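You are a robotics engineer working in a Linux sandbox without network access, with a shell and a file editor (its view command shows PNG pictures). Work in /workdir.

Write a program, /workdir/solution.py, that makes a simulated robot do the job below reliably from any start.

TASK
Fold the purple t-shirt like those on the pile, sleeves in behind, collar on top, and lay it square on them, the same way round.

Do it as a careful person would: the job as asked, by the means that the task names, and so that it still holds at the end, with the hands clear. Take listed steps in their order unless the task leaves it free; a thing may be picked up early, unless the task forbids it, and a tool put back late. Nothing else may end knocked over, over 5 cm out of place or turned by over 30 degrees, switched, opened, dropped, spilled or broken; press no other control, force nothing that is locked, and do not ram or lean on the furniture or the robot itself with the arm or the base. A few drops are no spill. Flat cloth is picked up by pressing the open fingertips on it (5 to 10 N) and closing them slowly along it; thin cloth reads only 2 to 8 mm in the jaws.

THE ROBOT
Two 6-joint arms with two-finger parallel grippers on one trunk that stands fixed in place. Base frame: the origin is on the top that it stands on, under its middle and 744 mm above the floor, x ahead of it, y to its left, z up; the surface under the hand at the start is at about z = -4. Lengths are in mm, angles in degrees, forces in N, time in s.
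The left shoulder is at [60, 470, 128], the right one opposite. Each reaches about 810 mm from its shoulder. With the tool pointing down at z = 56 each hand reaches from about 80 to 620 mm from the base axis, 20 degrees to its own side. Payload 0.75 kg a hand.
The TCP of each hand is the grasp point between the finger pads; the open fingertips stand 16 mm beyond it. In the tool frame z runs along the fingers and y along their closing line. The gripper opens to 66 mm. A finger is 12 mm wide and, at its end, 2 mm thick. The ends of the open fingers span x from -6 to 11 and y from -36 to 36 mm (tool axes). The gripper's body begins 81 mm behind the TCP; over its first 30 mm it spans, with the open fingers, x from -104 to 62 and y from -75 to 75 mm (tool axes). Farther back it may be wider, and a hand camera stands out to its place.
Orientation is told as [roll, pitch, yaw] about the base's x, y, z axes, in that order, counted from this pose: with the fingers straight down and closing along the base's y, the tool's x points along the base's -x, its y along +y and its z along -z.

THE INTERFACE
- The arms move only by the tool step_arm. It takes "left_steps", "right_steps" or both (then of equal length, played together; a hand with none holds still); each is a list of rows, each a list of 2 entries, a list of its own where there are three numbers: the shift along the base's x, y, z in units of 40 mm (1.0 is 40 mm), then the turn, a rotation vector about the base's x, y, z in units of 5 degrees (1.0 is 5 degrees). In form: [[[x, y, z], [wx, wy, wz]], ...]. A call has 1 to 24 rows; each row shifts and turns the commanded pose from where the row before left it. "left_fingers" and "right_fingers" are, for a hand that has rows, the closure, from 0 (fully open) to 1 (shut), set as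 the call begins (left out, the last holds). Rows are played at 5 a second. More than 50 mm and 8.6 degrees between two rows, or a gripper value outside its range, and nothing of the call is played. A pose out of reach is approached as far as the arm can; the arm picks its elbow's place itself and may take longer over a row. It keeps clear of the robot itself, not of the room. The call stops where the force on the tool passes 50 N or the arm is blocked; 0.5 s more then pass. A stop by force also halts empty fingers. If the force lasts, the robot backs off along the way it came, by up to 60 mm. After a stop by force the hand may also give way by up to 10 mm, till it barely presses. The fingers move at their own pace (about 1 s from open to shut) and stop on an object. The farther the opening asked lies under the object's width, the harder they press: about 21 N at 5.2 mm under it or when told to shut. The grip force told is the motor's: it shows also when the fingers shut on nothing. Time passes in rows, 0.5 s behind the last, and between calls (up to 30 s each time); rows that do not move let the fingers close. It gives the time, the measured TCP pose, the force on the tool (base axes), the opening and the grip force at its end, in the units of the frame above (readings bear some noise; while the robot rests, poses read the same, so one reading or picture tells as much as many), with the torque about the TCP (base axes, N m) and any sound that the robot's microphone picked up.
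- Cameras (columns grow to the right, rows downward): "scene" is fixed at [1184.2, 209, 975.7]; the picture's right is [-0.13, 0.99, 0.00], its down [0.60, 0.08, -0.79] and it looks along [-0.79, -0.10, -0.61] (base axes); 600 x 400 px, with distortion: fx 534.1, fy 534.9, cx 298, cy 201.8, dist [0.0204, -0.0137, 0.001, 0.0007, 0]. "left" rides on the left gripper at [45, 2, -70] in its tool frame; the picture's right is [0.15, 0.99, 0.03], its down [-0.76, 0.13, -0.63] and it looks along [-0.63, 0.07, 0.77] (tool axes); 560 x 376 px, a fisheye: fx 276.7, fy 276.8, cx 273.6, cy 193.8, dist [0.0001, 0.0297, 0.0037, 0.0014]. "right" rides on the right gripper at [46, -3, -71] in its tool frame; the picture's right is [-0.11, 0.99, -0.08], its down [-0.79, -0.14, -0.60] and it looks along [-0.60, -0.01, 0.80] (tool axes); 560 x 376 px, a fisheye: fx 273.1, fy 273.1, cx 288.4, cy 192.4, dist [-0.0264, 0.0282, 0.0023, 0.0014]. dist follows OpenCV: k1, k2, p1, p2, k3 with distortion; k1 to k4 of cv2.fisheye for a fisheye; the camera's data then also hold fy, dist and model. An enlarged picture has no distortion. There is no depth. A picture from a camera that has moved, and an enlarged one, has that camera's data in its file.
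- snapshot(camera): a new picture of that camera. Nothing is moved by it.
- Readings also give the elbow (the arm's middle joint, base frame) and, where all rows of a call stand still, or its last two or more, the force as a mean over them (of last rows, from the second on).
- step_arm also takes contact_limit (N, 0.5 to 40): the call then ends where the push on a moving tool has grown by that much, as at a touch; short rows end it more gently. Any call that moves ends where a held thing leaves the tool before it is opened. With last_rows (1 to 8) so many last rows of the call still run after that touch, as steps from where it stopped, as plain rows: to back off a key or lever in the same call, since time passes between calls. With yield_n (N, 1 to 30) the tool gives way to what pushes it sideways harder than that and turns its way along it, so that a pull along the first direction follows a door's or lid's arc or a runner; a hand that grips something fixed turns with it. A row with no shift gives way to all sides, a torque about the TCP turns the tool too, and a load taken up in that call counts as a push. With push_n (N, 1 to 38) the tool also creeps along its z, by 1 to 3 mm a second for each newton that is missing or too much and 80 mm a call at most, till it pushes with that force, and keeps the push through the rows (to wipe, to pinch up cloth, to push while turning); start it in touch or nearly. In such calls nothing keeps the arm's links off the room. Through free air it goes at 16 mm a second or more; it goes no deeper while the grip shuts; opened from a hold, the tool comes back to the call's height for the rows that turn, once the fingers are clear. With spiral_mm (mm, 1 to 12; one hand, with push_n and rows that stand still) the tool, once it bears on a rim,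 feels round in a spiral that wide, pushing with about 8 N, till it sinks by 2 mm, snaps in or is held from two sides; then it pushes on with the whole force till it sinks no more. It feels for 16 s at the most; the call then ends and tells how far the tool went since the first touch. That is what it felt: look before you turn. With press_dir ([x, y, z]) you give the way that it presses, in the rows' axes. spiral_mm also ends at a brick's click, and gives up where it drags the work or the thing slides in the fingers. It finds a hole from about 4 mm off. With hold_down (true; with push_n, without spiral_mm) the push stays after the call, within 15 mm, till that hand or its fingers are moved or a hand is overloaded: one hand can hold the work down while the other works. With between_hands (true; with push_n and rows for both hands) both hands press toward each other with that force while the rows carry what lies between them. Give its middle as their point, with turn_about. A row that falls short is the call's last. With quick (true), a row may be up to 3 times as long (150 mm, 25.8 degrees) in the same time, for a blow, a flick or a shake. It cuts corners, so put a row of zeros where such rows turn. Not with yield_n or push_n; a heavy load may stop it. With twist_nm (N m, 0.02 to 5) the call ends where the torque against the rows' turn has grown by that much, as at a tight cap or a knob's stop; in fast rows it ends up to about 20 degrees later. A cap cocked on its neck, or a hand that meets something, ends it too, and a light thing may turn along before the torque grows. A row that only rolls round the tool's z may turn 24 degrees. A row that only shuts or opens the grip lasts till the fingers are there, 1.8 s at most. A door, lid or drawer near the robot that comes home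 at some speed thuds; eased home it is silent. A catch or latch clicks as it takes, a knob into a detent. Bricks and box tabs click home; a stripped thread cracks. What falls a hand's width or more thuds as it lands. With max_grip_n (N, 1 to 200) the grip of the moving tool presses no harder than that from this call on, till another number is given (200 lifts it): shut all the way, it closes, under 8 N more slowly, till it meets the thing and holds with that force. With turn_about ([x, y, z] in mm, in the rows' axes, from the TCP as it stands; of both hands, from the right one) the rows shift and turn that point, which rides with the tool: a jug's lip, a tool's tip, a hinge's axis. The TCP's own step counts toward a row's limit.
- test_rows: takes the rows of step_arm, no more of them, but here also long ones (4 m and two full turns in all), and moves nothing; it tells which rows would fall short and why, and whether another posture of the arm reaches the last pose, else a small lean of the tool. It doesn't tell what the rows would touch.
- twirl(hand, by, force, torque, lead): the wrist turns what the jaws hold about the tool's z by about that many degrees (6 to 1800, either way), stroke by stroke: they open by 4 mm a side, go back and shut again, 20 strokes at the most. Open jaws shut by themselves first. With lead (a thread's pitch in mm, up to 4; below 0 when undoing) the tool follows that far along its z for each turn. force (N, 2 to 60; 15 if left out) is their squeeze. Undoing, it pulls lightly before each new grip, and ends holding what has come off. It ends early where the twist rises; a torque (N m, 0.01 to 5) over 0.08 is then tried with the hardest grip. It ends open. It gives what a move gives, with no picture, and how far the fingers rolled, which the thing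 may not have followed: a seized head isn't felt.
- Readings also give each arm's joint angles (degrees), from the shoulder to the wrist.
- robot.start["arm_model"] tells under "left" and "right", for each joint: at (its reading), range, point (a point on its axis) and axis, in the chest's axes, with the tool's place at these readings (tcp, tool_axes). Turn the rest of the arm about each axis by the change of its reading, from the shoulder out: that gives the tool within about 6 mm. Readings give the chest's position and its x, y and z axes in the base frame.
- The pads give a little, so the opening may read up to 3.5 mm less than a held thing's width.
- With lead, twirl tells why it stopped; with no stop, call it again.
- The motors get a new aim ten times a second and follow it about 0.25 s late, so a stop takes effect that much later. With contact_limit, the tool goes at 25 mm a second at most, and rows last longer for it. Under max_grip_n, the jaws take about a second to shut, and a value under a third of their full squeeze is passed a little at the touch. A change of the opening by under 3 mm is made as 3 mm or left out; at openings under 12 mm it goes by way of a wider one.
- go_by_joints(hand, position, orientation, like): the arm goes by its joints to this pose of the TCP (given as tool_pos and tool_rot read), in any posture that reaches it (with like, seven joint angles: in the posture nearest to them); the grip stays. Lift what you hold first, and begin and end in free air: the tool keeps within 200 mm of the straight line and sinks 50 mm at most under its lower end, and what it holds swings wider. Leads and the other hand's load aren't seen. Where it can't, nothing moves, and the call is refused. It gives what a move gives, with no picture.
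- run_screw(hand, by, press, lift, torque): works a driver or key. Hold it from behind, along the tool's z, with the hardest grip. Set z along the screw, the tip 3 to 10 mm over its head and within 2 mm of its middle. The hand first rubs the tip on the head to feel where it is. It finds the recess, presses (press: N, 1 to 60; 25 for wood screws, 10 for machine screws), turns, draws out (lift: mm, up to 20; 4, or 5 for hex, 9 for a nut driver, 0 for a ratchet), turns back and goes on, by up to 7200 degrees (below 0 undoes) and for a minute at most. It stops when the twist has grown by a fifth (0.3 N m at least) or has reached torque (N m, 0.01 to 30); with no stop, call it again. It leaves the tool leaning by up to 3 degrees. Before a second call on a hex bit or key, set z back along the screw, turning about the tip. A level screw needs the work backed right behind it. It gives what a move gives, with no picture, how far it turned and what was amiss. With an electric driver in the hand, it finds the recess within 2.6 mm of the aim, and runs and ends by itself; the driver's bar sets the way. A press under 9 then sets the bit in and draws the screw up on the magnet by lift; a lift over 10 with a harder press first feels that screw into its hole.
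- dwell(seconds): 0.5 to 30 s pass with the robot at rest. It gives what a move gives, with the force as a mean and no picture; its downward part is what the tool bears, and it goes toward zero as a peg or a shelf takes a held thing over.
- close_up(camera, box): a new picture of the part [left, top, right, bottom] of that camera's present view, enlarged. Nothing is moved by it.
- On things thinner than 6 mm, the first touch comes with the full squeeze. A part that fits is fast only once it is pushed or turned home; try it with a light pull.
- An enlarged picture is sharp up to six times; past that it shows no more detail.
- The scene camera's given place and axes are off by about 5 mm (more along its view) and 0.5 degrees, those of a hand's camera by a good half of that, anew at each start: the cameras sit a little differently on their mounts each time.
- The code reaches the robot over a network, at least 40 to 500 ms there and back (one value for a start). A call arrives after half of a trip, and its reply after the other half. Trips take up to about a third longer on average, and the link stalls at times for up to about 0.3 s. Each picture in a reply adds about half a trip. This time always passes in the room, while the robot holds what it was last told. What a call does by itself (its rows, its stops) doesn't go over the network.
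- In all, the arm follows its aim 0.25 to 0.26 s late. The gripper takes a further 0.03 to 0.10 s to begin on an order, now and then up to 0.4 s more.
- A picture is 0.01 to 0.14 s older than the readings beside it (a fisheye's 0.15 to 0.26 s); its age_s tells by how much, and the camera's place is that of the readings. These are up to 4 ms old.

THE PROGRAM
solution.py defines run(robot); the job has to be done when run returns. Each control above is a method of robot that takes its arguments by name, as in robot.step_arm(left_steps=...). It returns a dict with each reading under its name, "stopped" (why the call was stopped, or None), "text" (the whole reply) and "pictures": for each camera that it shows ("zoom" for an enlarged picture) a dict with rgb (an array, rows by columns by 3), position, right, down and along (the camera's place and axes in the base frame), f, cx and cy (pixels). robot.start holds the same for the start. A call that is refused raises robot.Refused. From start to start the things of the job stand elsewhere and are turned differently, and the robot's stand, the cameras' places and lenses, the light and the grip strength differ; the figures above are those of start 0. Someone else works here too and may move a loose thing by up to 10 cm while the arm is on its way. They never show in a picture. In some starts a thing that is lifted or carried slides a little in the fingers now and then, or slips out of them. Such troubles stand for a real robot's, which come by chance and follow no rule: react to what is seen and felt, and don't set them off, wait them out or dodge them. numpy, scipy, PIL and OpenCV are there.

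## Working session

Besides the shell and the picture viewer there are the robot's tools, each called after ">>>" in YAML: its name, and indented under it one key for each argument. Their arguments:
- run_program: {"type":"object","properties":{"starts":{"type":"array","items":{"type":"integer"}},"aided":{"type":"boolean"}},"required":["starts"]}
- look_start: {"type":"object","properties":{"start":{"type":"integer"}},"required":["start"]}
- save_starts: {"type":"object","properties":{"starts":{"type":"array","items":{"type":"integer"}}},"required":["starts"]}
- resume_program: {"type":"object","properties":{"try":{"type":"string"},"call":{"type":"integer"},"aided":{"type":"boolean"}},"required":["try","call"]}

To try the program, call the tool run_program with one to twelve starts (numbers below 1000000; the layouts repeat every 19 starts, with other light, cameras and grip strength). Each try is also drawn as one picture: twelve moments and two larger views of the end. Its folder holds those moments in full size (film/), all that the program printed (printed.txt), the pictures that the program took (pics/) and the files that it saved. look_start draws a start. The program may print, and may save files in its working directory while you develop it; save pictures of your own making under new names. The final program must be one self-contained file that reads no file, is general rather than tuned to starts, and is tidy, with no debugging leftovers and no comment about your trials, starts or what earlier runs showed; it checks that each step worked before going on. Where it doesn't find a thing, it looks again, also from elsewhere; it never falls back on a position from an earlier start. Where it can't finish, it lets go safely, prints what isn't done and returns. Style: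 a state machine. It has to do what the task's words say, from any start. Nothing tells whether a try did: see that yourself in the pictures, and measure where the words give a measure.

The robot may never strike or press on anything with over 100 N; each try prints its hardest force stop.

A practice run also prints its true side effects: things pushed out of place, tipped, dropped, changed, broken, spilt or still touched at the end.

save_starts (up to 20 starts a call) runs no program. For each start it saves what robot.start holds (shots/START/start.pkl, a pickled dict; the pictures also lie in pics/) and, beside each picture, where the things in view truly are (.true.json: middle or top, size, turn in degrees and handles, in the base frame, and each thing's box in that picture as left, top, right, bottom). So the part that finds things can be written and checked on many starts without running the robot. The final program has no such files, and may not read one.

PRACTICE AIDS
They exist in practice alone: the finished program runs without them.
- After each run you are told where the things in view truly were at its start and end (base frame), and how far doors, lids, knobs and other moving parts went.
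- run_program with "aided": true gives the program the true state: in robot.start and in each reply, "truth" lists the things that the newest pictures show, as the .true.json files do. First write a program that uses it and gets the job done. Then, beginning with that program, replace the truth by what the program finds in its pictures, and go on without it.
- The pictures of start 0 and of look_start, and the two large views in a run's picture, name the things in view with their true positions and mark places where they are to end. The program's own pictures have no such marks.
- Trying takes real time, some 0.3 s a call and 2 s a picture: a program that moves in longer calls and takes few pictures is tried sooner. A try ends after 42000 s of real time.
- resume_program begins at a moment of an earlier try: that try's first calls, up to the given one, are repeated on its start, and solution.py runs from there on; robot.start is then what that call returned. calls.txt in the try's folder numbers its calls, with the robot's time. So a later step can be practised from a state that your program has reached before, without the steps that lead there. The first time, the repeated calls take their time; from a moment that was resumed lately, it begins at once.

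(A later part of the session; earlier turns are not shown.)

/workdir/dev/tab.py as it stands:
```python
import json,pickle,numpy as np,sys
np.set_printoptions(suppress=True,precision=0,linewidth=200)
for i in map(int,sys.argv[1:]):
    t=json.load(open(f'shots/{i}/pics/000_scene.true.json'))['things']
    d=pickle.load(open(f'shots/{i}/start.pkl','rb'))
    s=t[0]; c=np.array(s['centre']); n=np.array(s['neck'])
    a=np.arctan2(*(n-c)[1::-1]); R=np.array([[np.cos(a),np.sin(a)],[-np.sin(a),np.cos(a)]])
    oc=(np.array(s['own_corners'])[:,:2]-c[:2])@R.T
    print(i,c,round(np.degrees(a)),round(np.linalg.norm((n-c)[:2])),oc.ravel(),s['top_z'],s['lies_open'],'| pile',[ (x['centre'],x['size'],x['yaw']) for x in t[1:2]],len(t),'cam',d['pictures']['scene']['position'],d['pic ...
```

>>> run_program:
  starts: [0]
  aided: true

```text
start 0: the program ran to its end; ended at 18 s after 13 calls; force stops 0; side effects: kid tee is still touched; picture: runs/002_start0/film.png
truly, at the start (base frame, mm): purple t-shirt middle [264.0, -166.0, 21.0], its own corners (two of the hem, then the upper outer ends) [[248.0, -156.0, -3.0], [271.0, -219.0, -3.0], [286.0, -258.0, 1.0], [213.0, -81.0, -4.0]], the middle of its top edge [243.0, -279.0, -3.0], 24% lying open; folded t-shirt middle [264.0, 314.0, 27.0], turned 81.0 degrees; folded t-shirt middle [255.0, 316.0, 6.0], turned 78.0 degrees
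truly, at the end (base frame, mm): purple t-shirt middle [286.0, -134.0, 404.0], its own corners (two of the hem, then the upper outer ends) [[301.0, -108.0, 257.0], [297.0, -138.0, 253.0], [313.0, -160.0, 375.0], [227.0, -82.0, 353.0]], the middle of its top edge [296.0, -184.0, 348.0], 14% lying open; folded t-shirt middle [264.0, 314.0, 27.0], turned 81.0 degrees; folded t-shirt middle [255.0, 316.0, 6.0], turned 78.0 degrees
[178.0, -59.0, 0.0], [211.0, -267.0, 4.0]], 'top_z': 59.0, 'own_corners': [[248.0, -156.0, -3.0], [271.0, -219.0, -3.0], [286.0, -259.0, 1.0], [213.0, -81.0, -3.0]], 'lies_open': 0.24, 'neck': [243.0, -279.0, -3.0]}]
shut wall 30.2 t 9.5 None
    left [396.6, 469.6, 279.9] [0.1, 0.7, 0.0] [0.7, 0.4, 1.6] 65.9 0.1
    right [262.7, -167.2, 47.3] [0.1, -0.2, -0.3] [0.1, -1.2, 2.1] 8.5 20.5
   pics [] [{'name': 'purple t-shirt', 'centre': [264.0, -166.0, 17.0], 'corners': [[367.0, -221.0, 1.0], [356.0, -126.0, 23.0], [181.0, -57.0, 4.0], [226.0, -278.0, -3.0]], 'top_z': 59.0, 'own_corners': [[248.0, -156.0, -3.0], [271.0, -219.0, -3.0], [287.0, -256.0, 4.0], [213.0, -81.0, -3.0]], 'lies_open': 0.22, 'neck': [245.0, -278.0, -3.0]}]
up wall 46.0 t 11.5 None
    left [396.6, 469.6, 279.9] [0.1, 0.7, 0.0] [1.4, 1.1, 2.1] 65.9 0.1
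    right [263.4, -164.8, 288.0] [-1.3, 0.6, -0.3] [-2.3, -2.1, -4.3] 8.5 20.6
   pics [] [{'name': 'purple t-shirt', 'centre': [261.0, -155.0, 197.0], 'corners': [[360.0, -95.0, 82.0], [190.0, -97.0, 166.0], [218.0, -232.0, 184.0], [296.0, -226.0, 196.0]], 'top_z': 297.0, 'own_corners': [[263.0, -108.0, 42.0], [250.0, -151.0, 41.0], [281.0, -184.0, 163.0], [198.0, -128.0, 156.0]], 'lies_open': 0.14, 'neck': [248.0, -232.0, 160.0]}]
up wall 65.7 t 14.1 None
    left [396.6, 469.6, 279.9] [0.1, 0.7, 0.0] [2.2, -0.1, 1.3] 65.9 0.1
    right [267.1, -160.7, 483.0] [46.8, -25.9, -11.7] [2.4, 2.5, 4.0] 8.3 19.8
   pics [] [{'name': 'purple t-shirt', 'centre': [287.0, -133.0, 403.0], 'corners': [[398.0, -103.0, 310.0], [223.0, -53.0, 371.0], [202.0, -136.0, 417.0], [340.0, -191.0, 354.0]], 'top_z': 499.0, 'own_corners': [[303.0, -105.0, 257.0], [299.0, -134.0, 252.0], [314.0, -158.0, 375.0], [228.0, -81.0, 353.0]], 'lies_open': 0.14, 'neck': [296.0, -183.0, 347.0]}]
right hand would fall short: row 1 (row 1: the arm is stretched; short by 396.0 mm and 0.0 degrees; no clear posture reaches the last pose from here)
dwell wall 85.6 t 17.6 None
    left [396.6, 469.6, 279.9] [0.1, 0.7, 0.0] [1.5, 0.3, 1.5] 65.9 0.2
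    right [267.3, -160.8, 483.9] [47.0, -26.0, -11.7] [1.1, 2.6, 2.2] 8.3 19.5
   pics [] [{'name': 'purple t-shirt', 'centre': [286.0, -134.0, 404.0], 'corners': [[395.0, -105.0, 309.0], [223.0, -54.0, 370.0], [202.0, -136.0, 418.0], [340.0, -192.0, 356.0]], 'top_z': 500.0, 'own_corners': [[301.0, -108.0, 257.0], [297.0, -138.0, 253.0], [313.0, -160.0, 375.0], [227.0, -82.0, 353.0]], 'lies_open': 0.14, 'neck': [296.0, -184.0, 348.0]}]
```

```bash
cd /workdir; ls -R runs/002_start0; cat runs/002_start0/calls.txt; cut -c1-900 runs/002_start0/printed.txt | head -90
```

```text
runs/002_start0:
calls.txt
film
film.png
pics
printed.txt
solution.py

runs/002_start0/film:
00_0s.png
01_0s.png
02_5s.png
03_5s.png
04_12s.png
05_12s.png
06_12s.png
07_12s.png
08_14s.png
09_14s.png
10_18s.png
11_18s.png

runs/002_start0/pics:
000_left.json
000_left.png
000_right.json
000_right.png
000_scene.json
000_scene.png
001_zoom.json
001_zoom.png
002_zoom.json
002_zoom.png
004_right.json
004_right.png
011_scene.json
011_scene.png
013_scene.json
013_scene.png
1 0.1 s close_up
2 0.8 s close_up
3 2.9 s step_arm
4 3.4 s snapshot
5 5.3 s step_arm
6 6.4 s step_arm
7 9.5 s step_arm
8 11.5 s step_arm
9 11.8 s snapshot
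10 14.1 s step_arm
11 14.4 s snapshot
12 14.8 s test_rows
13 17.6 s dwell
/workdir/runs/002_start0 ['.link', 'solution.py', 'printed.txt', 'pics']
start wall 0.0 t 0.0 None
    left [396.6, 469.6, 279.9] [0.1, 0.7, 0.0] [0.2, 0.4, 0.4] 65.9 0.0
    right [303.0, -325.7, 284.4] [-0.2, 0.3, -0.1] [0.2, -0.5, 0.7] 65.9 0.2
   pics ['scene', 'right', 'left'] [{'name': 'purple t-shirt', 'centre': [264.0, -166.0, 21.0], 'corners': [[367.0, -222.0, 1.0], [341.0, -100.0, 27.0], [184.0, -58.0, 3.0], [211.0, -267.0, 3.0]], 'top_z': 69.0, 'own_corners': [[248.0, -156.0, -3.0], [271.0, -219.0, -3.0], [286.0, -258.0, 1.0], [213.0, -81.0, -4.0]], 'lies_open': 0.24, 'neck': [243.0, -279.0, -3.0]}]
[{'name': 'purple t-shirt', 'centre': [264.0, -166.0, 21.0], 'corners': [[367.0, -222.0, 1.0], [341.0, -100.0, 27.0], [184.0, -58.0, 3.0], [211.0, -267.0, 3.0]], 'top_z': 69.0, 'own_corners': [[248.0, -156.0, -3.0], [271.0, -219.0, -3.0], [286.0, -258.0, 1.0], [213.0, -81.0, -4.0]], 'lies_open': 0.24, 'neck': [243.0, -279.0, -3.0]}, {'name': 'folded t-shirt', 'centre': [264.0, 314.0, 27.0], 'size': [189.0, 229.0, 21.0], 'yaw': 81.0, 'tilt': 0, 'foot_top_z': [16.0, 37.0]}, {'name': 'folded t-shirt', 'centre': [255.0, 316.0, 6.0], 'size': [189.0, 229.0, 21.0], 'yaw': 78.0, 'tilt': 0, 'foot_top_z': [-7.0, 18.0]}]
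3.97 times; it has an f, cx and cy of its own
{'position': array([1184.2,  209. ,  975.7]), 'right': array([-0.1286,  0.9917,  0.    ]), 'down': array([ 0.6018,  0.078 , -0.7948]), 'along': array([-0.7882, -0.1022, -0.6068]), 'f': 2118.3, 'cx': 707.8, 'cy': -95.4, 'age_s': 0.126} (396, 600, 3) ['stopped', 'text', '3.97 times; it has an f, cx and cy of its own', 'truth', 'pictures']
wall 0.4408226013183594
move wall 1.9 t 2.9 None
    left [396.6, 469.6, 279.9] [0.1, 0.7, 0.0] [1.3, -0.3, 1.7] 65.9 0.0
    right [282.0, -166.3, 281.4] [-0.8, 34.8, -0.9] [-6.0, -5.0, -4.3] 65.9 0.1
   pics [] [{'name': 'purple t-shirt', 'centre': [264.0, -166.0, 21.0], 'corners': [[367.0, -222.0, 1.0], [341.0, -100.0, 27.0], [184.0, -58.0, 3.0], [211.0, -267.0, 3.0]], 'top_z': 69.0, 'own_corners': [[248.0, -156.0, -3.0], [271.0, -219.0, -3.0], [286.0, -258.0, 1.0], [213.0, -81.0, -4.0]], 'lies_open': 0.24, 'neck': [243.0, -279.0, -3.0]}]
time: 2.9
left_tool_pos: [396.6, 469.6, 279.9]
left_tool_rot: [0.1, 0.7, 0.0]
left_wrist_force: [1.3, -0.3, 1.7]
left_wrist_torque: [-0.04, 0.08, 0.01]
left_finger_gap: 65.9
left_grasp_force: 0.0
left_joint angles: [0.1, -3.1, 0.0, 83.8, -0.1, 100.1, 0.1]
left_elbow: [103.0, 469.9, 431.2]
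right_tool_pos: [282.0, -166.3, 281.4]
right_tool_rot: [-0.8, 34.8, -0.9]
right_wrist_force: [-6.0, -5.0, -4.3]
right_wrist_torque: [0.08, -0.16, -0.09]
right_finger_gap: 65.9
right_grasp_force: 0.1
right_joint angles: [42.2, 20.0, 0.0, 59.3, 27.6, 124.9, 53.9]
right_elbow: [177.0, -363.0, 390.1]
right joints allow a turn about the tool's z of: [120.0, -220.0]
chest position: [0.0, 0.0, 128.0]
chest axes: [[1.0, 0.0, 0.0], [0.0, 1.0, 0.0], [0.0, 0.0, 1.0]]
taken
wall 2.5743613243103027
move wall 3.4 t 5.3 None
    left [396.6, 469.6, 279.9] [0.1, 0.7, 0.0] [1.8, -0.3, 1.7] 65.9 0.1
    right [262.8, -166.1, 116.7] [-1.3, 1.3, -0.4] [4.5, 5.2, -0.2] 65.9 0.0
   pics [] [{'name': 'purple t-shirt', 'centre': [264.0, -166.0, 21.0], 'corners': [[367.0, -222.0, 1.0], [341.0, -100.0, 27.0], [184.0, -58.0, 3.0], [211.0, -267.0, 3.0]], 'top_z': 69.0, 'own_corners': [[248.0, -156.0, -3.0], [271.0, -219.0, -3.0], [286.0, -258.0, 1.0], [213.0, -81.0, -4.0]], 'lies_open': 0.24, 'neck': [243.0, -279.0, -3.0]}]
down wall 5.9 t 6.4 None
    left [396.6, 469.6, 279.9] [0.1, 0.7, 0.0] [1.4, 0.5, 1.0] 65.9 0.0
    right [262.4, -166.3, 50.3] [0.3, -0.1, -0.2] [1.0, 1.5, 2.9] 65.9 0.1
   pics [] [{'name': 'purple t-shirt', 'centre': [264.0, -166.0, 17.0], 'corners': [[367.0, -222.0, 1.0], [343.0, -106.0, 21.0], [178.0, -59.0, 0.0], [211.0, -267.0, 4.0]], 'top_z': 59.0, 'own_corners': [[248.0, -156.0, -3.0], [271.0, -219.0, -3.0], [286.0, -259.0, 1.0], [213.0, -81.0, -3.0]], 'lies_open': 0.24, 'neck': [243.0, -279.0, -3.0]}]
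shut wall 30.2 t 9.5 None
    left [396.6, 469.6, 279.9] [0.1, 0.7, 0.0] [0.7, 0.4, 1.6] 65.9 0.1
    right [262.7, -167.2, 47.3] [0.1, -0.2, -0.3] [0.1, -1.2, 2.1] 8.5 20.5
   pics [] [{'name': 'purple t-shirt', 'centre': [264.0, -166.0, 17.0], 'corners': [[367.0, -221.0, 1.0], [356.0, -126.0, 23.0], [181.0, -57.0, 4.0], [226.0, -278.0, -3.0]], 'top_z': 59.0, 'own_corners': [[248.0, -156.0, -3.0], [271.0, -219.0, -3.0], [287.0, -256.0, 4.0], [213.0, -81.0, -3.0]], 'lies_open': 0.22, 'neck': [245.0, -278.0, -3.0]}]
up wall 46.0 t 11.5 None
    left [396.6, 469.6, 279.9] [0.1, 0.7, 0.0] [1.4, 1.1, 2.1] 65.9 0.1
    right [263.4, -164.8, 288.0] [-1.3, 0.6, -0.3] [-2.3, -2.1, -4.3] 8.5 20.6
   pics [] [{'name': 'purple t-shirt', 'centre': [261.0, -155.0, 197.0], 'corners': [[360.0, -95.0, 82.0], [190.0, -97.0, 166.0], [218.0, -232.0, 184.0], [296.0, -226.0, 196.0]], 'top_z': 297.0, 'own_corners': [[263.0, -108.0, 42.0], [250.0, -151.0, 41.0], [281.0, -184.0, 163.0], [198.0, -128.0, 156.0]], 'lies_open': 0.14, 'neck': [248.0, -232.0, 160.0]}]
up wall 65.7 t 14.1 None
    left [396.6, 469.6, 279.9] [0.1, 0.7, 0.0] [2.2, -0.1, 1.3] 65.9 0.1
    right [267.1, -160.7, 483.0] [46.8, -25.9, -11.7] [2.4, 2.5, 4.0] 8.3 19.8
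   pics [] [{'name': 'purple t-shirt', 'centre': [287.0, -133.0, 403.0], 'corners': [[398.0, -103.0, 310.0], [223.0, -53.0, 371.0], [202.0, -136.0, 417.0], [340.0, -191.0, 354.0]], 'top_z': 499.0, 'own_corners': [[303.0, -105.0, 257.0], [299.0, -134.0, 252.0], [314.0, -158.0, 375.0], [228.0, -81.0, 353.0]], 'lies_open': 0.14, 'neck': [296.0, -183.0, 347.0]}]
right hand would fall short: row 1 (row 1: the arm is stretched; short by 396.0 mm and 0.0 degrees; no clear posture reaches the last pose from here)
dwell wall 85.6 t 17.6 None
    left [396.6, 469.6, 279.9] [0.1, 0.7, 0.0] [1.5, 0.3, 1.5] 65.9 0.2
    right [267.3, -160.8, 483.9] [47.0, -26.0, -11.7] [1.1, 2.6, 2.2] 8.3 19.5
   pics [] [{'name': 'purple t-shirt', 'centre': [286.0, -134.0, 404.0], 'corners': [[395.0, -105.0, 309.0], [223.0, -54.0, 370.0], [202.0, -136.0, 418.0], [340.0, -192.0, 356.0]], 'top_z': 500.0, 'own_corners': [[301.0, -108.0, 257.0], [297.0, -138.0, 253.0], [313.0, -160.0, 375.0], [227.0, -82.0, 353.0]], 'lies_open': 0.14, 'neck': [296.0, -184.0, 348.0]}]
```

View /workdir/runs/002_start0/film.png

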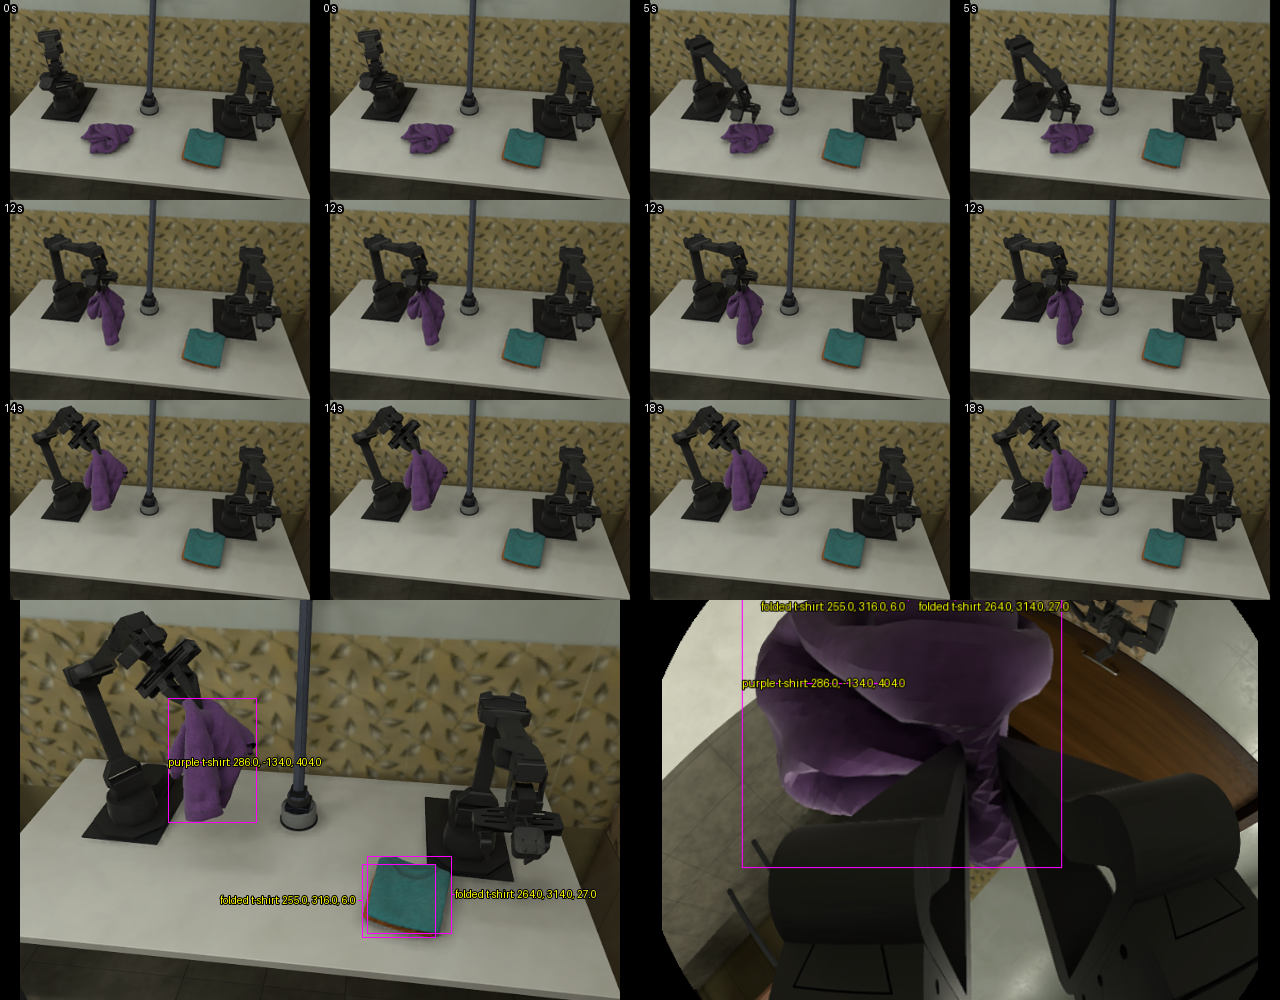

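```bash
cd /workdir && cat > dev/mont.py <<'E'
import sys,cv2,numpy as np,os
def mont(files,out,cols=3,w=600,h=400):
    ims=[]
    for f in files:
        im=cv2.imread(f); s=min(w/im.shape[1],h/im.shape[0]); im=cv2.resize(im,None,fx=s,fy=s,interpolation=cv2.INTER_AREA if s<1 else cv2.INTER_CUBIC)
        c=np.zeros((h,w,3),np.uint8); c[:im.shape[0],:im.shape[1]]=im[:h,:w]
        p=f.split('/'); cv2.putText(c,(p[1]+' ' if len(p)>2 else '')+p[-1][:-4],(4,14),0,0.45,(0,255,255),1); ims.append(c)
    while len(ims)%cols: ims.append(ims[0]*0)
    cv2.imwrite(out,np.vstack([np.hstack(ims[i:i+cols]) for i in range(0,len(ims),cols)]))
if __name__=='__main__':
    a=sys.argv; mont(a[4:],'/workdir/m.png',int(a[1]),int(a[2]),int(a[3]))
E
python3 dev/mont.py 2 750 500 runs/002_start0/pics/00[124]_*.png runs/002_start0/pics/013_scene.png
```

```text
(no output)
```

View /workdir/m.png

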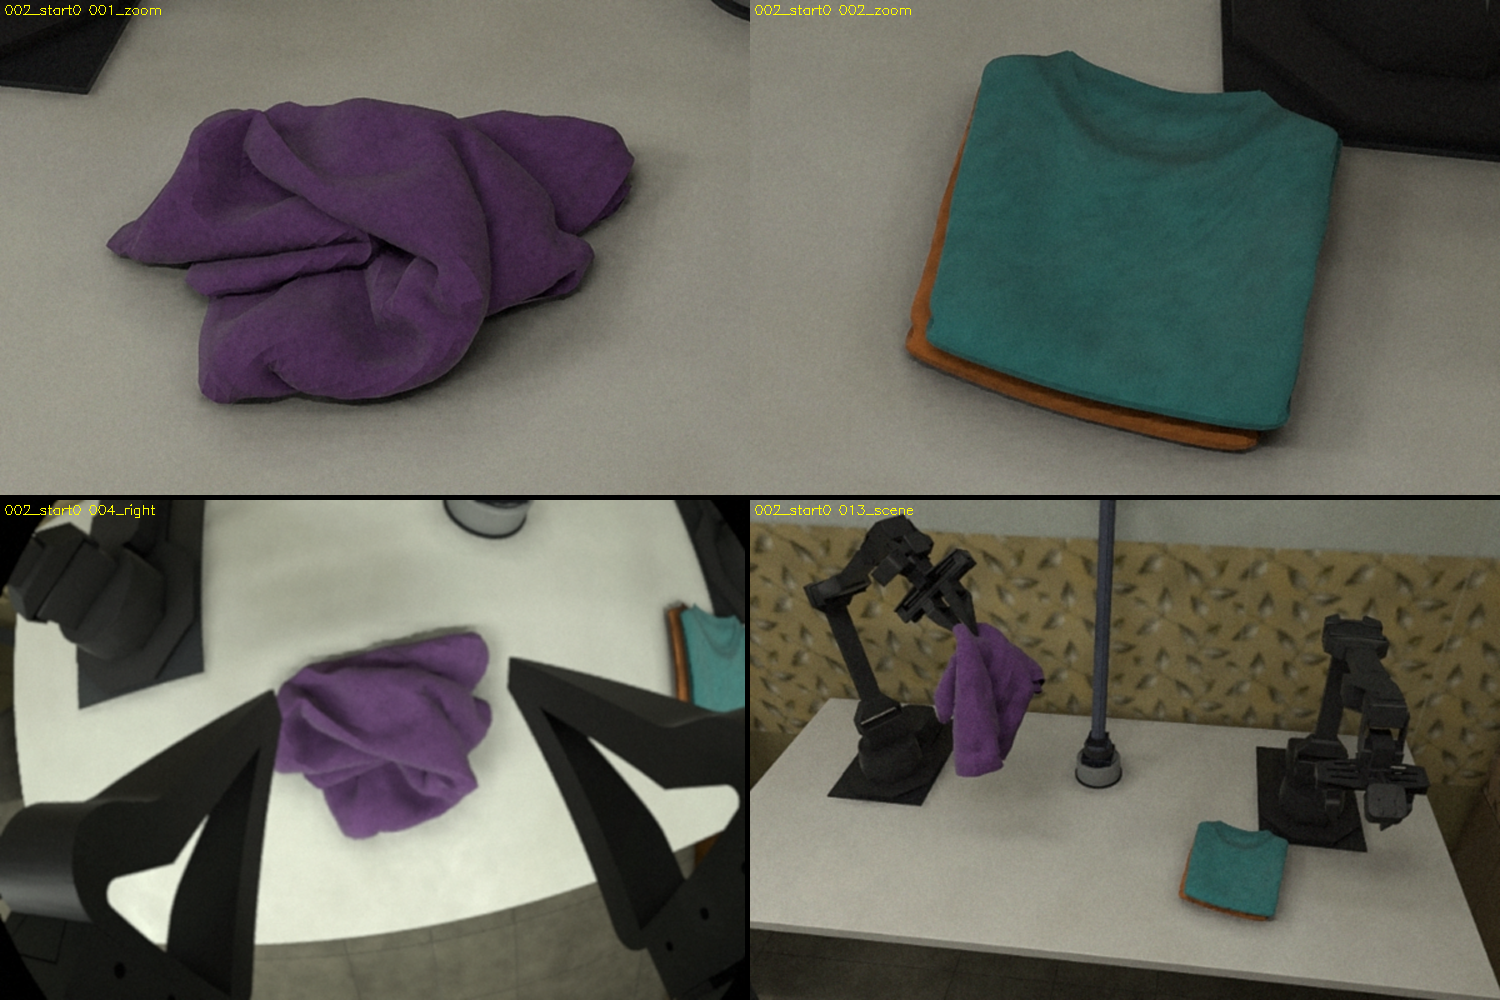

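>>> save_starts:
  starts: [19,20,21,24,1000,54321,777777,999998]

```text
shots/19: start.pkl, pics/000_scene.true.json, pics/000_right.true.json, pics/000_left.true.json
shots/20: start.pkl, pics/000_scene.true.json, pics/000_right.true.json, pics/000_left.true.json
shots/21: start.pkl, pics/000_scene.true.json, pics/000_right.true.json, pics/000_left.true.json
shots/24: start.pkl, pics/000_scene.true.json, pics/000_right.true.json, pics/000_left.true.json
shots/1000: start.pkl, pics/000_scene.true.json, pics/000_right.true.json, pics/000_left.true.json
shots/54321: start.pkl, pics/000_scene.true.json, pics/000_right.true.json, pics/000_left.true.json
shots/777777: start.pkl, pics/000_scene.true.json, pics/000_right.true.json, pics/000_left.true.json
shots/999998: start.pkl, pics/000_scene.true.json, pics/000_right.true.json, pics/000_left.true.json
```

```bash
cd /workdir && python3 dev/tab.py 0 19 1 20 2 21 5 24 12 1000 54321 777777 999998; python3 -c "print([x%19 for x in (1000,54321,777777,999998)])"; python3 dev/mont.py 3 600 400 shots/{19,20,21,24,1000,54321,777777,999998,18}/pics/000_scene.png; python3 -c "
import pickle
for i in list(range(19))+[19,20,21,24]:
    d=pickle.load(open(f'shots/{i}/start.pkl','rb'))
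    print(i,d['left_tool_pos'],d['left_tool_rot'],d['right_tool_pos'],d['right_tool_rot'],[(d['pictures'][c]['rgb'].shape[:2],d['pictures'][c]['f'],d['pictures'][c].get('model')) for c in ('scene','left','right')])
"
```

```text
0 [ 264. -166.   21.] -101 115 [ -7. -18.  51.  17.  86.  38. -74. -66.] 69.0 0.24 | pile [([264.0, 314.0, 27.0], [189.0, 229.0, 21.0], 81.0)] 3 cam [1184.  209.  976.] 534.1
19 [ 264. -166.   21.] -101 115 [ -7. -18.  51.  17.  87.  39. -74. -66.] 69.0 0.24 | pile [([265.0, 314.0, 27.0], [189.0, 229.0, 21.0], 81.0)] 3 cam [ 464. -533.  906.] 519.2
1 [240. 282.  19.] 87 115 [ -7. -18.  51.  16.  87.  37. -74. -66.] 66.0 0.24 | pile [([141.0, -242.0, 24.0], [189.0, 229.0, 21.0], -113.0)] 3 cam [-324.  579.  748.] 555.8
20 [240. 282.  19.] 87 115 [ -7. -18.  51.  16.  87.  37. -74. -66.] 66.0 0.24 | pile [([141.0, -242.0, 24.0], [189.0, 229.0, 21.0], -113.0)] 3 cam [-465.  427.  657.] 544.8
2 [ 217. -180.   21.] -82 115 [ -7. -17.  51.  17.  88.  38. -74. -66.] 69.0 0.24 | pile [([170.0, 257.0, 27.0], [189.0, 229.0, 21.0], 96.0)] 3 cam [-177. -400.  913.] 522.6
21 [ 217. -180.   21.] -82 115 [ -7. -17.  51.  17.  88.  38. -74. -66.] 69.0 0.24 | pile [([170.0, 257.0, 27.0], [189.0, 229.0, 21.0], 96.0)] 3 cam [ 815. -208.  905.] 456.1
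5 [174. 154.  17.] 87 115 [ -6. -18.  51.  16.  87.  38. -74. -66.] 64.0 0.24 | pile [([77.0, -209.0, 22.0], [189.0, 229.0, 21.0], -115.0)] 2 cam [-853.  130.  928.] 539.4
24 [174. 154.  17.] 87 115 [ -6. -18.  51.  16.  87.  38. -74. -66.] 64.0 0.24 | pile [([77.0, -209.0, 22.0], [189.0, 229.0, 21.0], -115.0)] 2 cam [-570.  229.  710.] 528.8
12 [ 118. -214.   17.] -70 115 [ -7. -18.  50.  16.  87.  38. -75. -66.] 65.0 0.24 | pile [([115.0, 228.0, 23.0], [189.0, 229.0, 21.0], 95.0)] 3 cam [1123.  214. 1073.] 550.3
1000 [ 118. -214.   17.] -70 115 [ -7. -18.  50.  16.  87.  38. -75. -66.] 65.0 0.24 | pile [([115.0, 228.0, 23.0], [189.0, 229.0, 21.0], 95.0)] 3 cam [ 915. -110.  830.] 406.5
54321 [ 264. -166.   21.] -101 115 [ -7. -18.  51.  17.  86.  38. -74. -66.] 69.0 0.24 | pile [([264.0, 314.0, 27.0], [189.0, 229.0, 21.0], 81.0)] 3 cam [873. 505. 655.] 545.5
777777 [ 118. -214.   17.] -70 115 [ -7. -18.  50.  16.  87.  38. -75. -66.] 65.0 0.24 | pile [([115.0, 228.0, 23.0], [189.0, 229.0, 21.0], 95.0)] 2 cam [1039.  -44.  668.] 398.3
999998 [ 216. -266.   16.] -91 115 [ -7. -18.  51.  16.  87.  38. -74. -65.] 63.0 0.24 | pile [([168.0, 229.0, 21.0], [189.0, 229.0, 21.0], 113.0)] 3 cam [ 894. -498.  723.] 510.1
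[12, 0, 12, 9]
0 [396.6, 469.6, 279.9] [0.1, 0.7, 0.0] [303.0, -325.7, 284.4] [-0.2, 0.3, -0.1] [((400, 600), 534.1, 'radial'), ((376, 560), 276.7, 'fisheye'), ((376, 560), 273.1, 'fisheye')]
1 [349.7, 484.5, 309.9] [0.0, 0.5, 0.0] [395.4, -470.1, 203.7] [-0.1, 0.7, -0.1] [((400, 600), 555.8, 'radial'), ((376, 560), 254.9, 'fisheye'), ((376, 560), 266.6, 'fisheye')]
2 [396.9, 469.7, 303.3] [0.2, 0.6, -0.3] [347.5, -362.6, 307.6] [-0.3, 0.4, 0.0] [((400, 600), 522.6, 'radial'), ((376, 560), 263.4, 'fisheye'), ((376, 560), 258.4, 'fisheye')]
3 [395.5, 470.6, 204.2] [0.0, 0.6, -0.1] [290.4, -301.2, 346.0] [-0.3, 0.6, 0.1] [((400, 600), 475.4, 'radial'), ((376, 560), 262.9, 'fisheye'), ((376, 560), 286.0, 'fisheye')]
4 [394.5, 470.8, 203.7] [0.0, 0.7, -0.1] [327.1, -489.1, 330.2] [-0.1, 0.4, -0.1] [((400, 600), 401.1, 'radial'), ((376, 560), 276.2, 'fisheye'), ((376, 560), 269.8, 'fisheye')]
5 [312.7, 467.8, 348.4] [0.1, 0.6, -0.1] [395.6, -470.2, 204.6] [-0.1, 0.5, 0.2] [((400, 600), 539.4, 'radial'), ((376, 560), 295.2, 'fisheye'), ((376, 560), 265.7, 'fisheye')]
6 [384.0, 398.4, 252.4] [0.1, 0.7, 0.0] [396.0, -470.2, 204.3] [0.0, 0.5, -0.2] [((400, 600), 544.8, 'radial'), ((376, 560), 267.0, 'fisheye'), ((376, 560), 266.1, 'fisheye')]
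7 [292.6, 354.4, 336.6] [0.2, 0.6, 0.0] [290.4, 0.4, 233.6] [0.2, -0.1, 0.1] [((400, 600), 550.3, 'radial'), ((376, 560), 276.0, 'fisheye'), ((376, 560), 292.7, 'fisheye')]
8 [396.7, 470.4, 305.8] [-0.1, 0.7, 0.0] [290.7, -301.2, 309.8] [-0.4, 0.4, -0.2] [((400, 600), 433.0, 'radial'), ((376, 560), 270.8, 'fisheye'), ((376, 560), 265.8, 'fisheye')]
9 [395.4, 470.7, 204.7] [0.0, 0.5, 0.0] [327.3, -353.0, 305.7] [-0.3, 0.3, 0.0] [((400, 600), 516.6, 'radial'), ((376, 560), 289.3, 'fisheye'), ((376, 560), 260.9, 'fisheye')]
10 [395.2, 470.2, 204.1] [0.2, 0.7, -0.3] [312.8, -428.0, 337.4] [-0.1, 0.4, 0.0] [((400, 600), 484.2, 'radial'), ((376, 560), 268.4, 'fisheye'), ((376, 560), 271.2, 'fisheye')]
11 [395.2, 469.5, 203.5] [0.1, 0.7, 0.0] [277.4, -313.7, 313.1] [-0.3, 0.2, 0.0] [((400, 600), 550.3, 'radial'), ((376, 560), 269.6, 'fisheye'), ((376, 560), 287.1, 'fisheye')]
12 [395.6, 470.1, 204.2] [-0.1, 0.6, -0.1] [272.9, -424.9, 344.4] [0.0, 0.4, 0.1] [((400, 600), 550.3, 'radial'), ((376, 560), 296.9, 'fisheye'), ((376, 560), 276.6, 'fisheye')]
13 [395.1, 469.9, 203.8] [0.1, 0.7, 0.1] [254.6, -393.9, 329.6] [-0.1, 0.3, 0.1] [((400, 600), 510.9, 'radial'), ((376, 560), 278.1, 'fisheye'), ((376, 560), 273.0, 'fisheye')]
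14 [396.4, 469.5, 260.9] [0.1, 0.6, 0.0] [258.8, -360.3, 265.0] [-0.3, 0.3, 0.0] [((400, 600), 438.7, 'radial'), ((376, 560), 263.7, 'fisheye'), ((376, 560), 284.7, 'fisheye')]
15 [395.7, 469.6, 255.0] [0.1, 0.7, 0.1] [344.6, -447.7, 259.2] [-0.2, 0.5, 0.1] [((400, 600), 449.7, 'radial'), ((376, 560), 261.1, 'fisheye'), ((376, 560), 274.2, 'fisheye')]
16 [396.4, 471.1, 264.8] [0.1, 0.7, 0.0] [298.3, -445.5, 270.0] [-0.1, 0.4, 0.0] [((400, 600), 477.4, 'radial'), ((376, 560), 253.1, 'fisheye'), ((376, 560), 259.5, 'fisheye')]
17 [395.2, 470.4, 204.3] [0.0, 0.6, -0.1] [336.5, -462.7, 344.0] [-0.1, 0.5, -0.1] [((400, 600), 434.1, 'radial'), ((376, 560), 267.5, 'fisheye'), ((376, 560), 299.8, 'fisheye')]
18 [395.4, 469.6, 203.8] [0.1, 0.6, 0.0] [310.0, -436.7, 307.9] [-0.2, 0.5, 0.0] [((400, 600), 432.9, 'radial'), ((376, 560), 273.2, 'fisheye'), ((376, 560), 270.5, 'fisheye')]
19 [396.8, 469.3, 294.7] [0.1, 0.7, 0.0] [305.6, -418.5, 299.0] [-0.2, 0.4, 0.0] [((400, 600), 519.2, 'radial'), ((376, 560), 266.5, 'fisheye'), ((376, 560), 263.0, 'fisheye')]
20 [328.5, 435.9, 247.8] [0.1, 0.5, 0.0] [395.7, -470.2, 203.9] [-0.1, 0.7, -0.1] [((400, 600), 544.8, 'radial'), ((376, 560), 284.4, 'fisheye'), ((376, 560), 261.4, 'fisheye')]
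21 [396.1, 469.6, 249.6] [0.2, 0.7, -0.3] [317.5, -437.9, 254.4] [-0.2, 0.5, 0.1] [((400, 600), 456.1, 'radial'), ((376, 560), 281.8, 'fisheye'), ((376, 560), 285.4, 'fisheye')]
24 [350.1, 488.3, 249.3] [0.1, 0.6, 0.0] [395.8, -470.3, 204.6] [-0.1, 0.5, 0.2] [((400, 600), 528.8, 'radial'), ((376, 560), 284.7, 'fisheye'), ((376, 560), 294.5, 'fisheye')]
```

View /workdir/m.png

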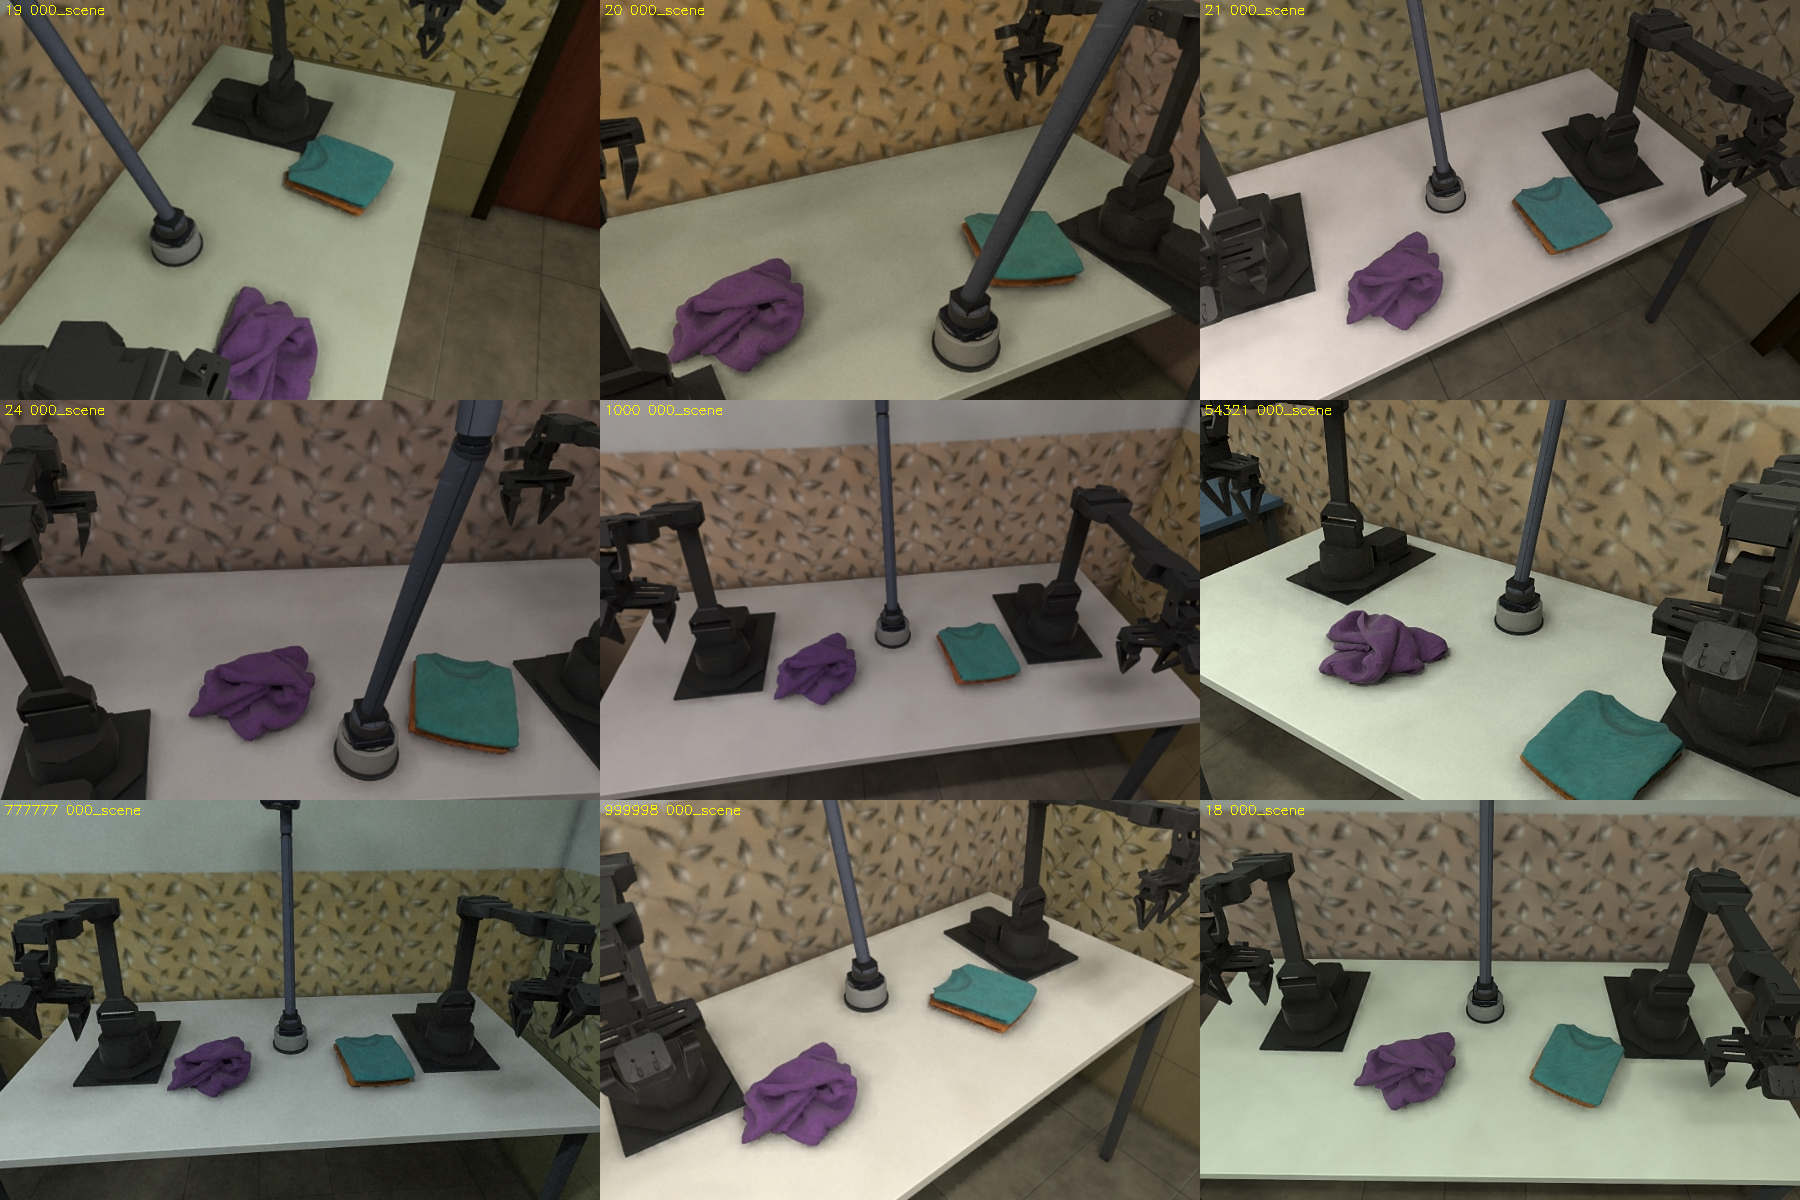

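```bash
cd /workdir && cat > dev/lib0.py <<'E'
import numpy as np, time, os, pickle, cv2
from scipy.spatial.transform import Rotation as Rot
np.set_printoptions(suppress=True,precision=1,linewidth=200)
HANDS=('left','right')
SIDE={'left':1.0,'right':-1.0}
DOWN=np.diag([-1.0,1.0,-1.0])
SHOULDER={h:np.array([60.0,470.0*SIDE[h],128.0]) for h in HANDS}
def unit(a): return np.array([np.cos(np.radians(a)),np.sin(np.radians(a)),0.0])
def azim(v): return float(np.degrees(np.arctan2(v[1],v[0])))
def wrap(a,p=360.0): return (a+p/2)%p-p/2
def turn(v): return Rot.from_rotvec(np.asarray(v,float),degrees=True).as_matrix()
def attitude(yaw=0.0,tilt=0.0,toward=0.0):
    """Fingers down and turned by yaw, then leaning so that they point toward an azimuth."""
    return turn(unit(toward-90)*tilt)@turn([0,0,yaw])@DOWN
def radial(h,p): return azim(np.asarray(p)[:2]-SHOULDER[h][:2])
class Bot:
    def __init__(s,robot):
        s.robot=robot; s.r=robot.start; s.t0=time.time(); s.shots=[]
        s.cmd={h:s.pose(h) for h in HANDS}
    def pose(s,h):
        return np.array(s.r[h+'_tool_pos'],float),Rot.from_euler('xyz',s.r[h+'_tool_rot'],degrees=True).as_matrix()@DOWN
    def truth(s,name='purple'):
        for t in s.r.get('truth') or []:
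            if name in t['name']: return t
    def log(s,tag,hands=HANDS):
        r=s.r; print('%s wall %.0f t %.1f %s'%(tag,time.time()-s.t0,r['time'],r['stopped'] or ''))
        for h in hands:
            p,R=s.pose(h)
            print('    ',h,p,'err',p-s.cmd[h][0],Rot.from_matrix(R@s.cmd[h][1].T).as_rotvec(degrees=True),'F',r[h+'_wrist_force'],'gap',r[h+'_finger_gap'],r[h+'_grasp_force'],r[h+'_joint angles'])
        t=s.truth()
        if t: print('     truth',t['centre'],t['own_corners'],t['neck'],t['lies_open'],t['top_z'],{k:v for k,v in t.items() if k not in('name','centre','own_corners','neck','lies_open','top_z','corners','box')})
    def go(s,paths,step=45,fingers=None,tag='go',hold=0,dstep=8,**kw):
        paths={h:(v if isinstance(v,list) else [v]) for h,v in paths.items()}
        rows={h:[] for h in paths}; cur={h:s.cmd[h] for h in paths}
        N=max(len(v) for v in paths.values())
        for i in range(N):
            seg={}
            for h,v in paths.items():
                p,R=v[min(i,len(v)-1)]; p=cur[h][0] if p is None else np.array(p,float); R=cur[h][1] if R is None else R
                seg[h]=(p-cur[h][0],Rot.from_matrix(R@cur[h][1].T).as_rotvec(degrees=True)); cur[h]=(p,R)
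            st=step[i] if isinstance(step,(list,tuple)) else step
            n=max(1,int(np.ceil(max(max(np.linalg.norm(d)/st,np.linalg.norm(w)/dstep) for d,w in seg.values()))))
            for h,(d,w) in seg.items(): rows[h]+=[[(d/n/40).tolist(),(w/n/5).tolist()]]*n
        for h in rows: rows[h]+=[[[0,0,0],[0,0,0]]]*hold
        n=len(next(iter(rows.values())))
        for i in range(0,n,24):
            a={h+'_steps':rows[h][i:i+24] for h in rows}
            for h,f in (fingers or {}).items(): a[h+'_fingers']=f
            s.r=s.robot.step_arm(**a,**kw)
            if s.r['stopped']: break
        s.cmd.update(cur)
        if tag: s.log(tag,list(paths))
        if s.r['stopped']:
            for h in paths: s.cmd[h]=s.pose(h)
        return s.r
    def shot(s,cam,box=None,tag=''):
        r=s.robot.close_up(camera=cam,box=box) if box else s.robot.snapshot(camera=cam)
        pic=dict(r['pictures']['zoom' if box else cam]); pic['cam']=cam; pic['tag']=tag; pic['truth']=r.get('truth')
        pic['read']={k:v for k,v in s.r.items() if k not in('pictures','text','truth')}
        s.shots.append(pic); pickle.dump(s.shots,open('shots.pkl','wb'))
        return pic
E
cat > dev/e1.py <<'E'
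def run(robot):
    b=Bot(robot)
    b.shot('scene')
    for k in range(4): b.go({'right':(b.cmd['right'][0]+[3,0,3],None)},tag='small')
    for k in range(4): b.go({'right':(b.cmd['right'][0]-[3,0,3],None)},tag='small')
    park={h:(np.array([300,560*SIDE[h],330.]),attitude(0)) for h in HANDS}
    b.go(park)
    b.shot('scene')
    for h in HANDS:
        sd=SIDE[h]
        for p,yaw,tilt in (((260,200,330),90,0),((260,200,330),150,0),((260,150,450),170,25),((260,100,550),205,50),((260,50,550),205,55),((350,150,550),195,55),((400,200,500),180,45),((400,100,400),170,35),((330,250,200),180,0),((300,300,120),180,0),((300,300,120),140,0),((200,250,120),90,0),((200,100,120),150,0),((200,100,120),210,0),((260,200,330),150,0),((260,200,330),90,0)):
            p=np.array(p,float)*[1,sd,1]
            R0=b.cmd[h][1]
            y0=getattr(b,'y'+h,0); setattr(b,'y'+h,yaw)
            b.go({h:(p,attitude(-sd*yaw,tilt,radial(h,p)))})
            b.shot(h); b.shot('scene')
        b.go({h:park[h]})
E
cat dev/lib0.py dev/e1.py > solution.py
```

```text
(no output)
```

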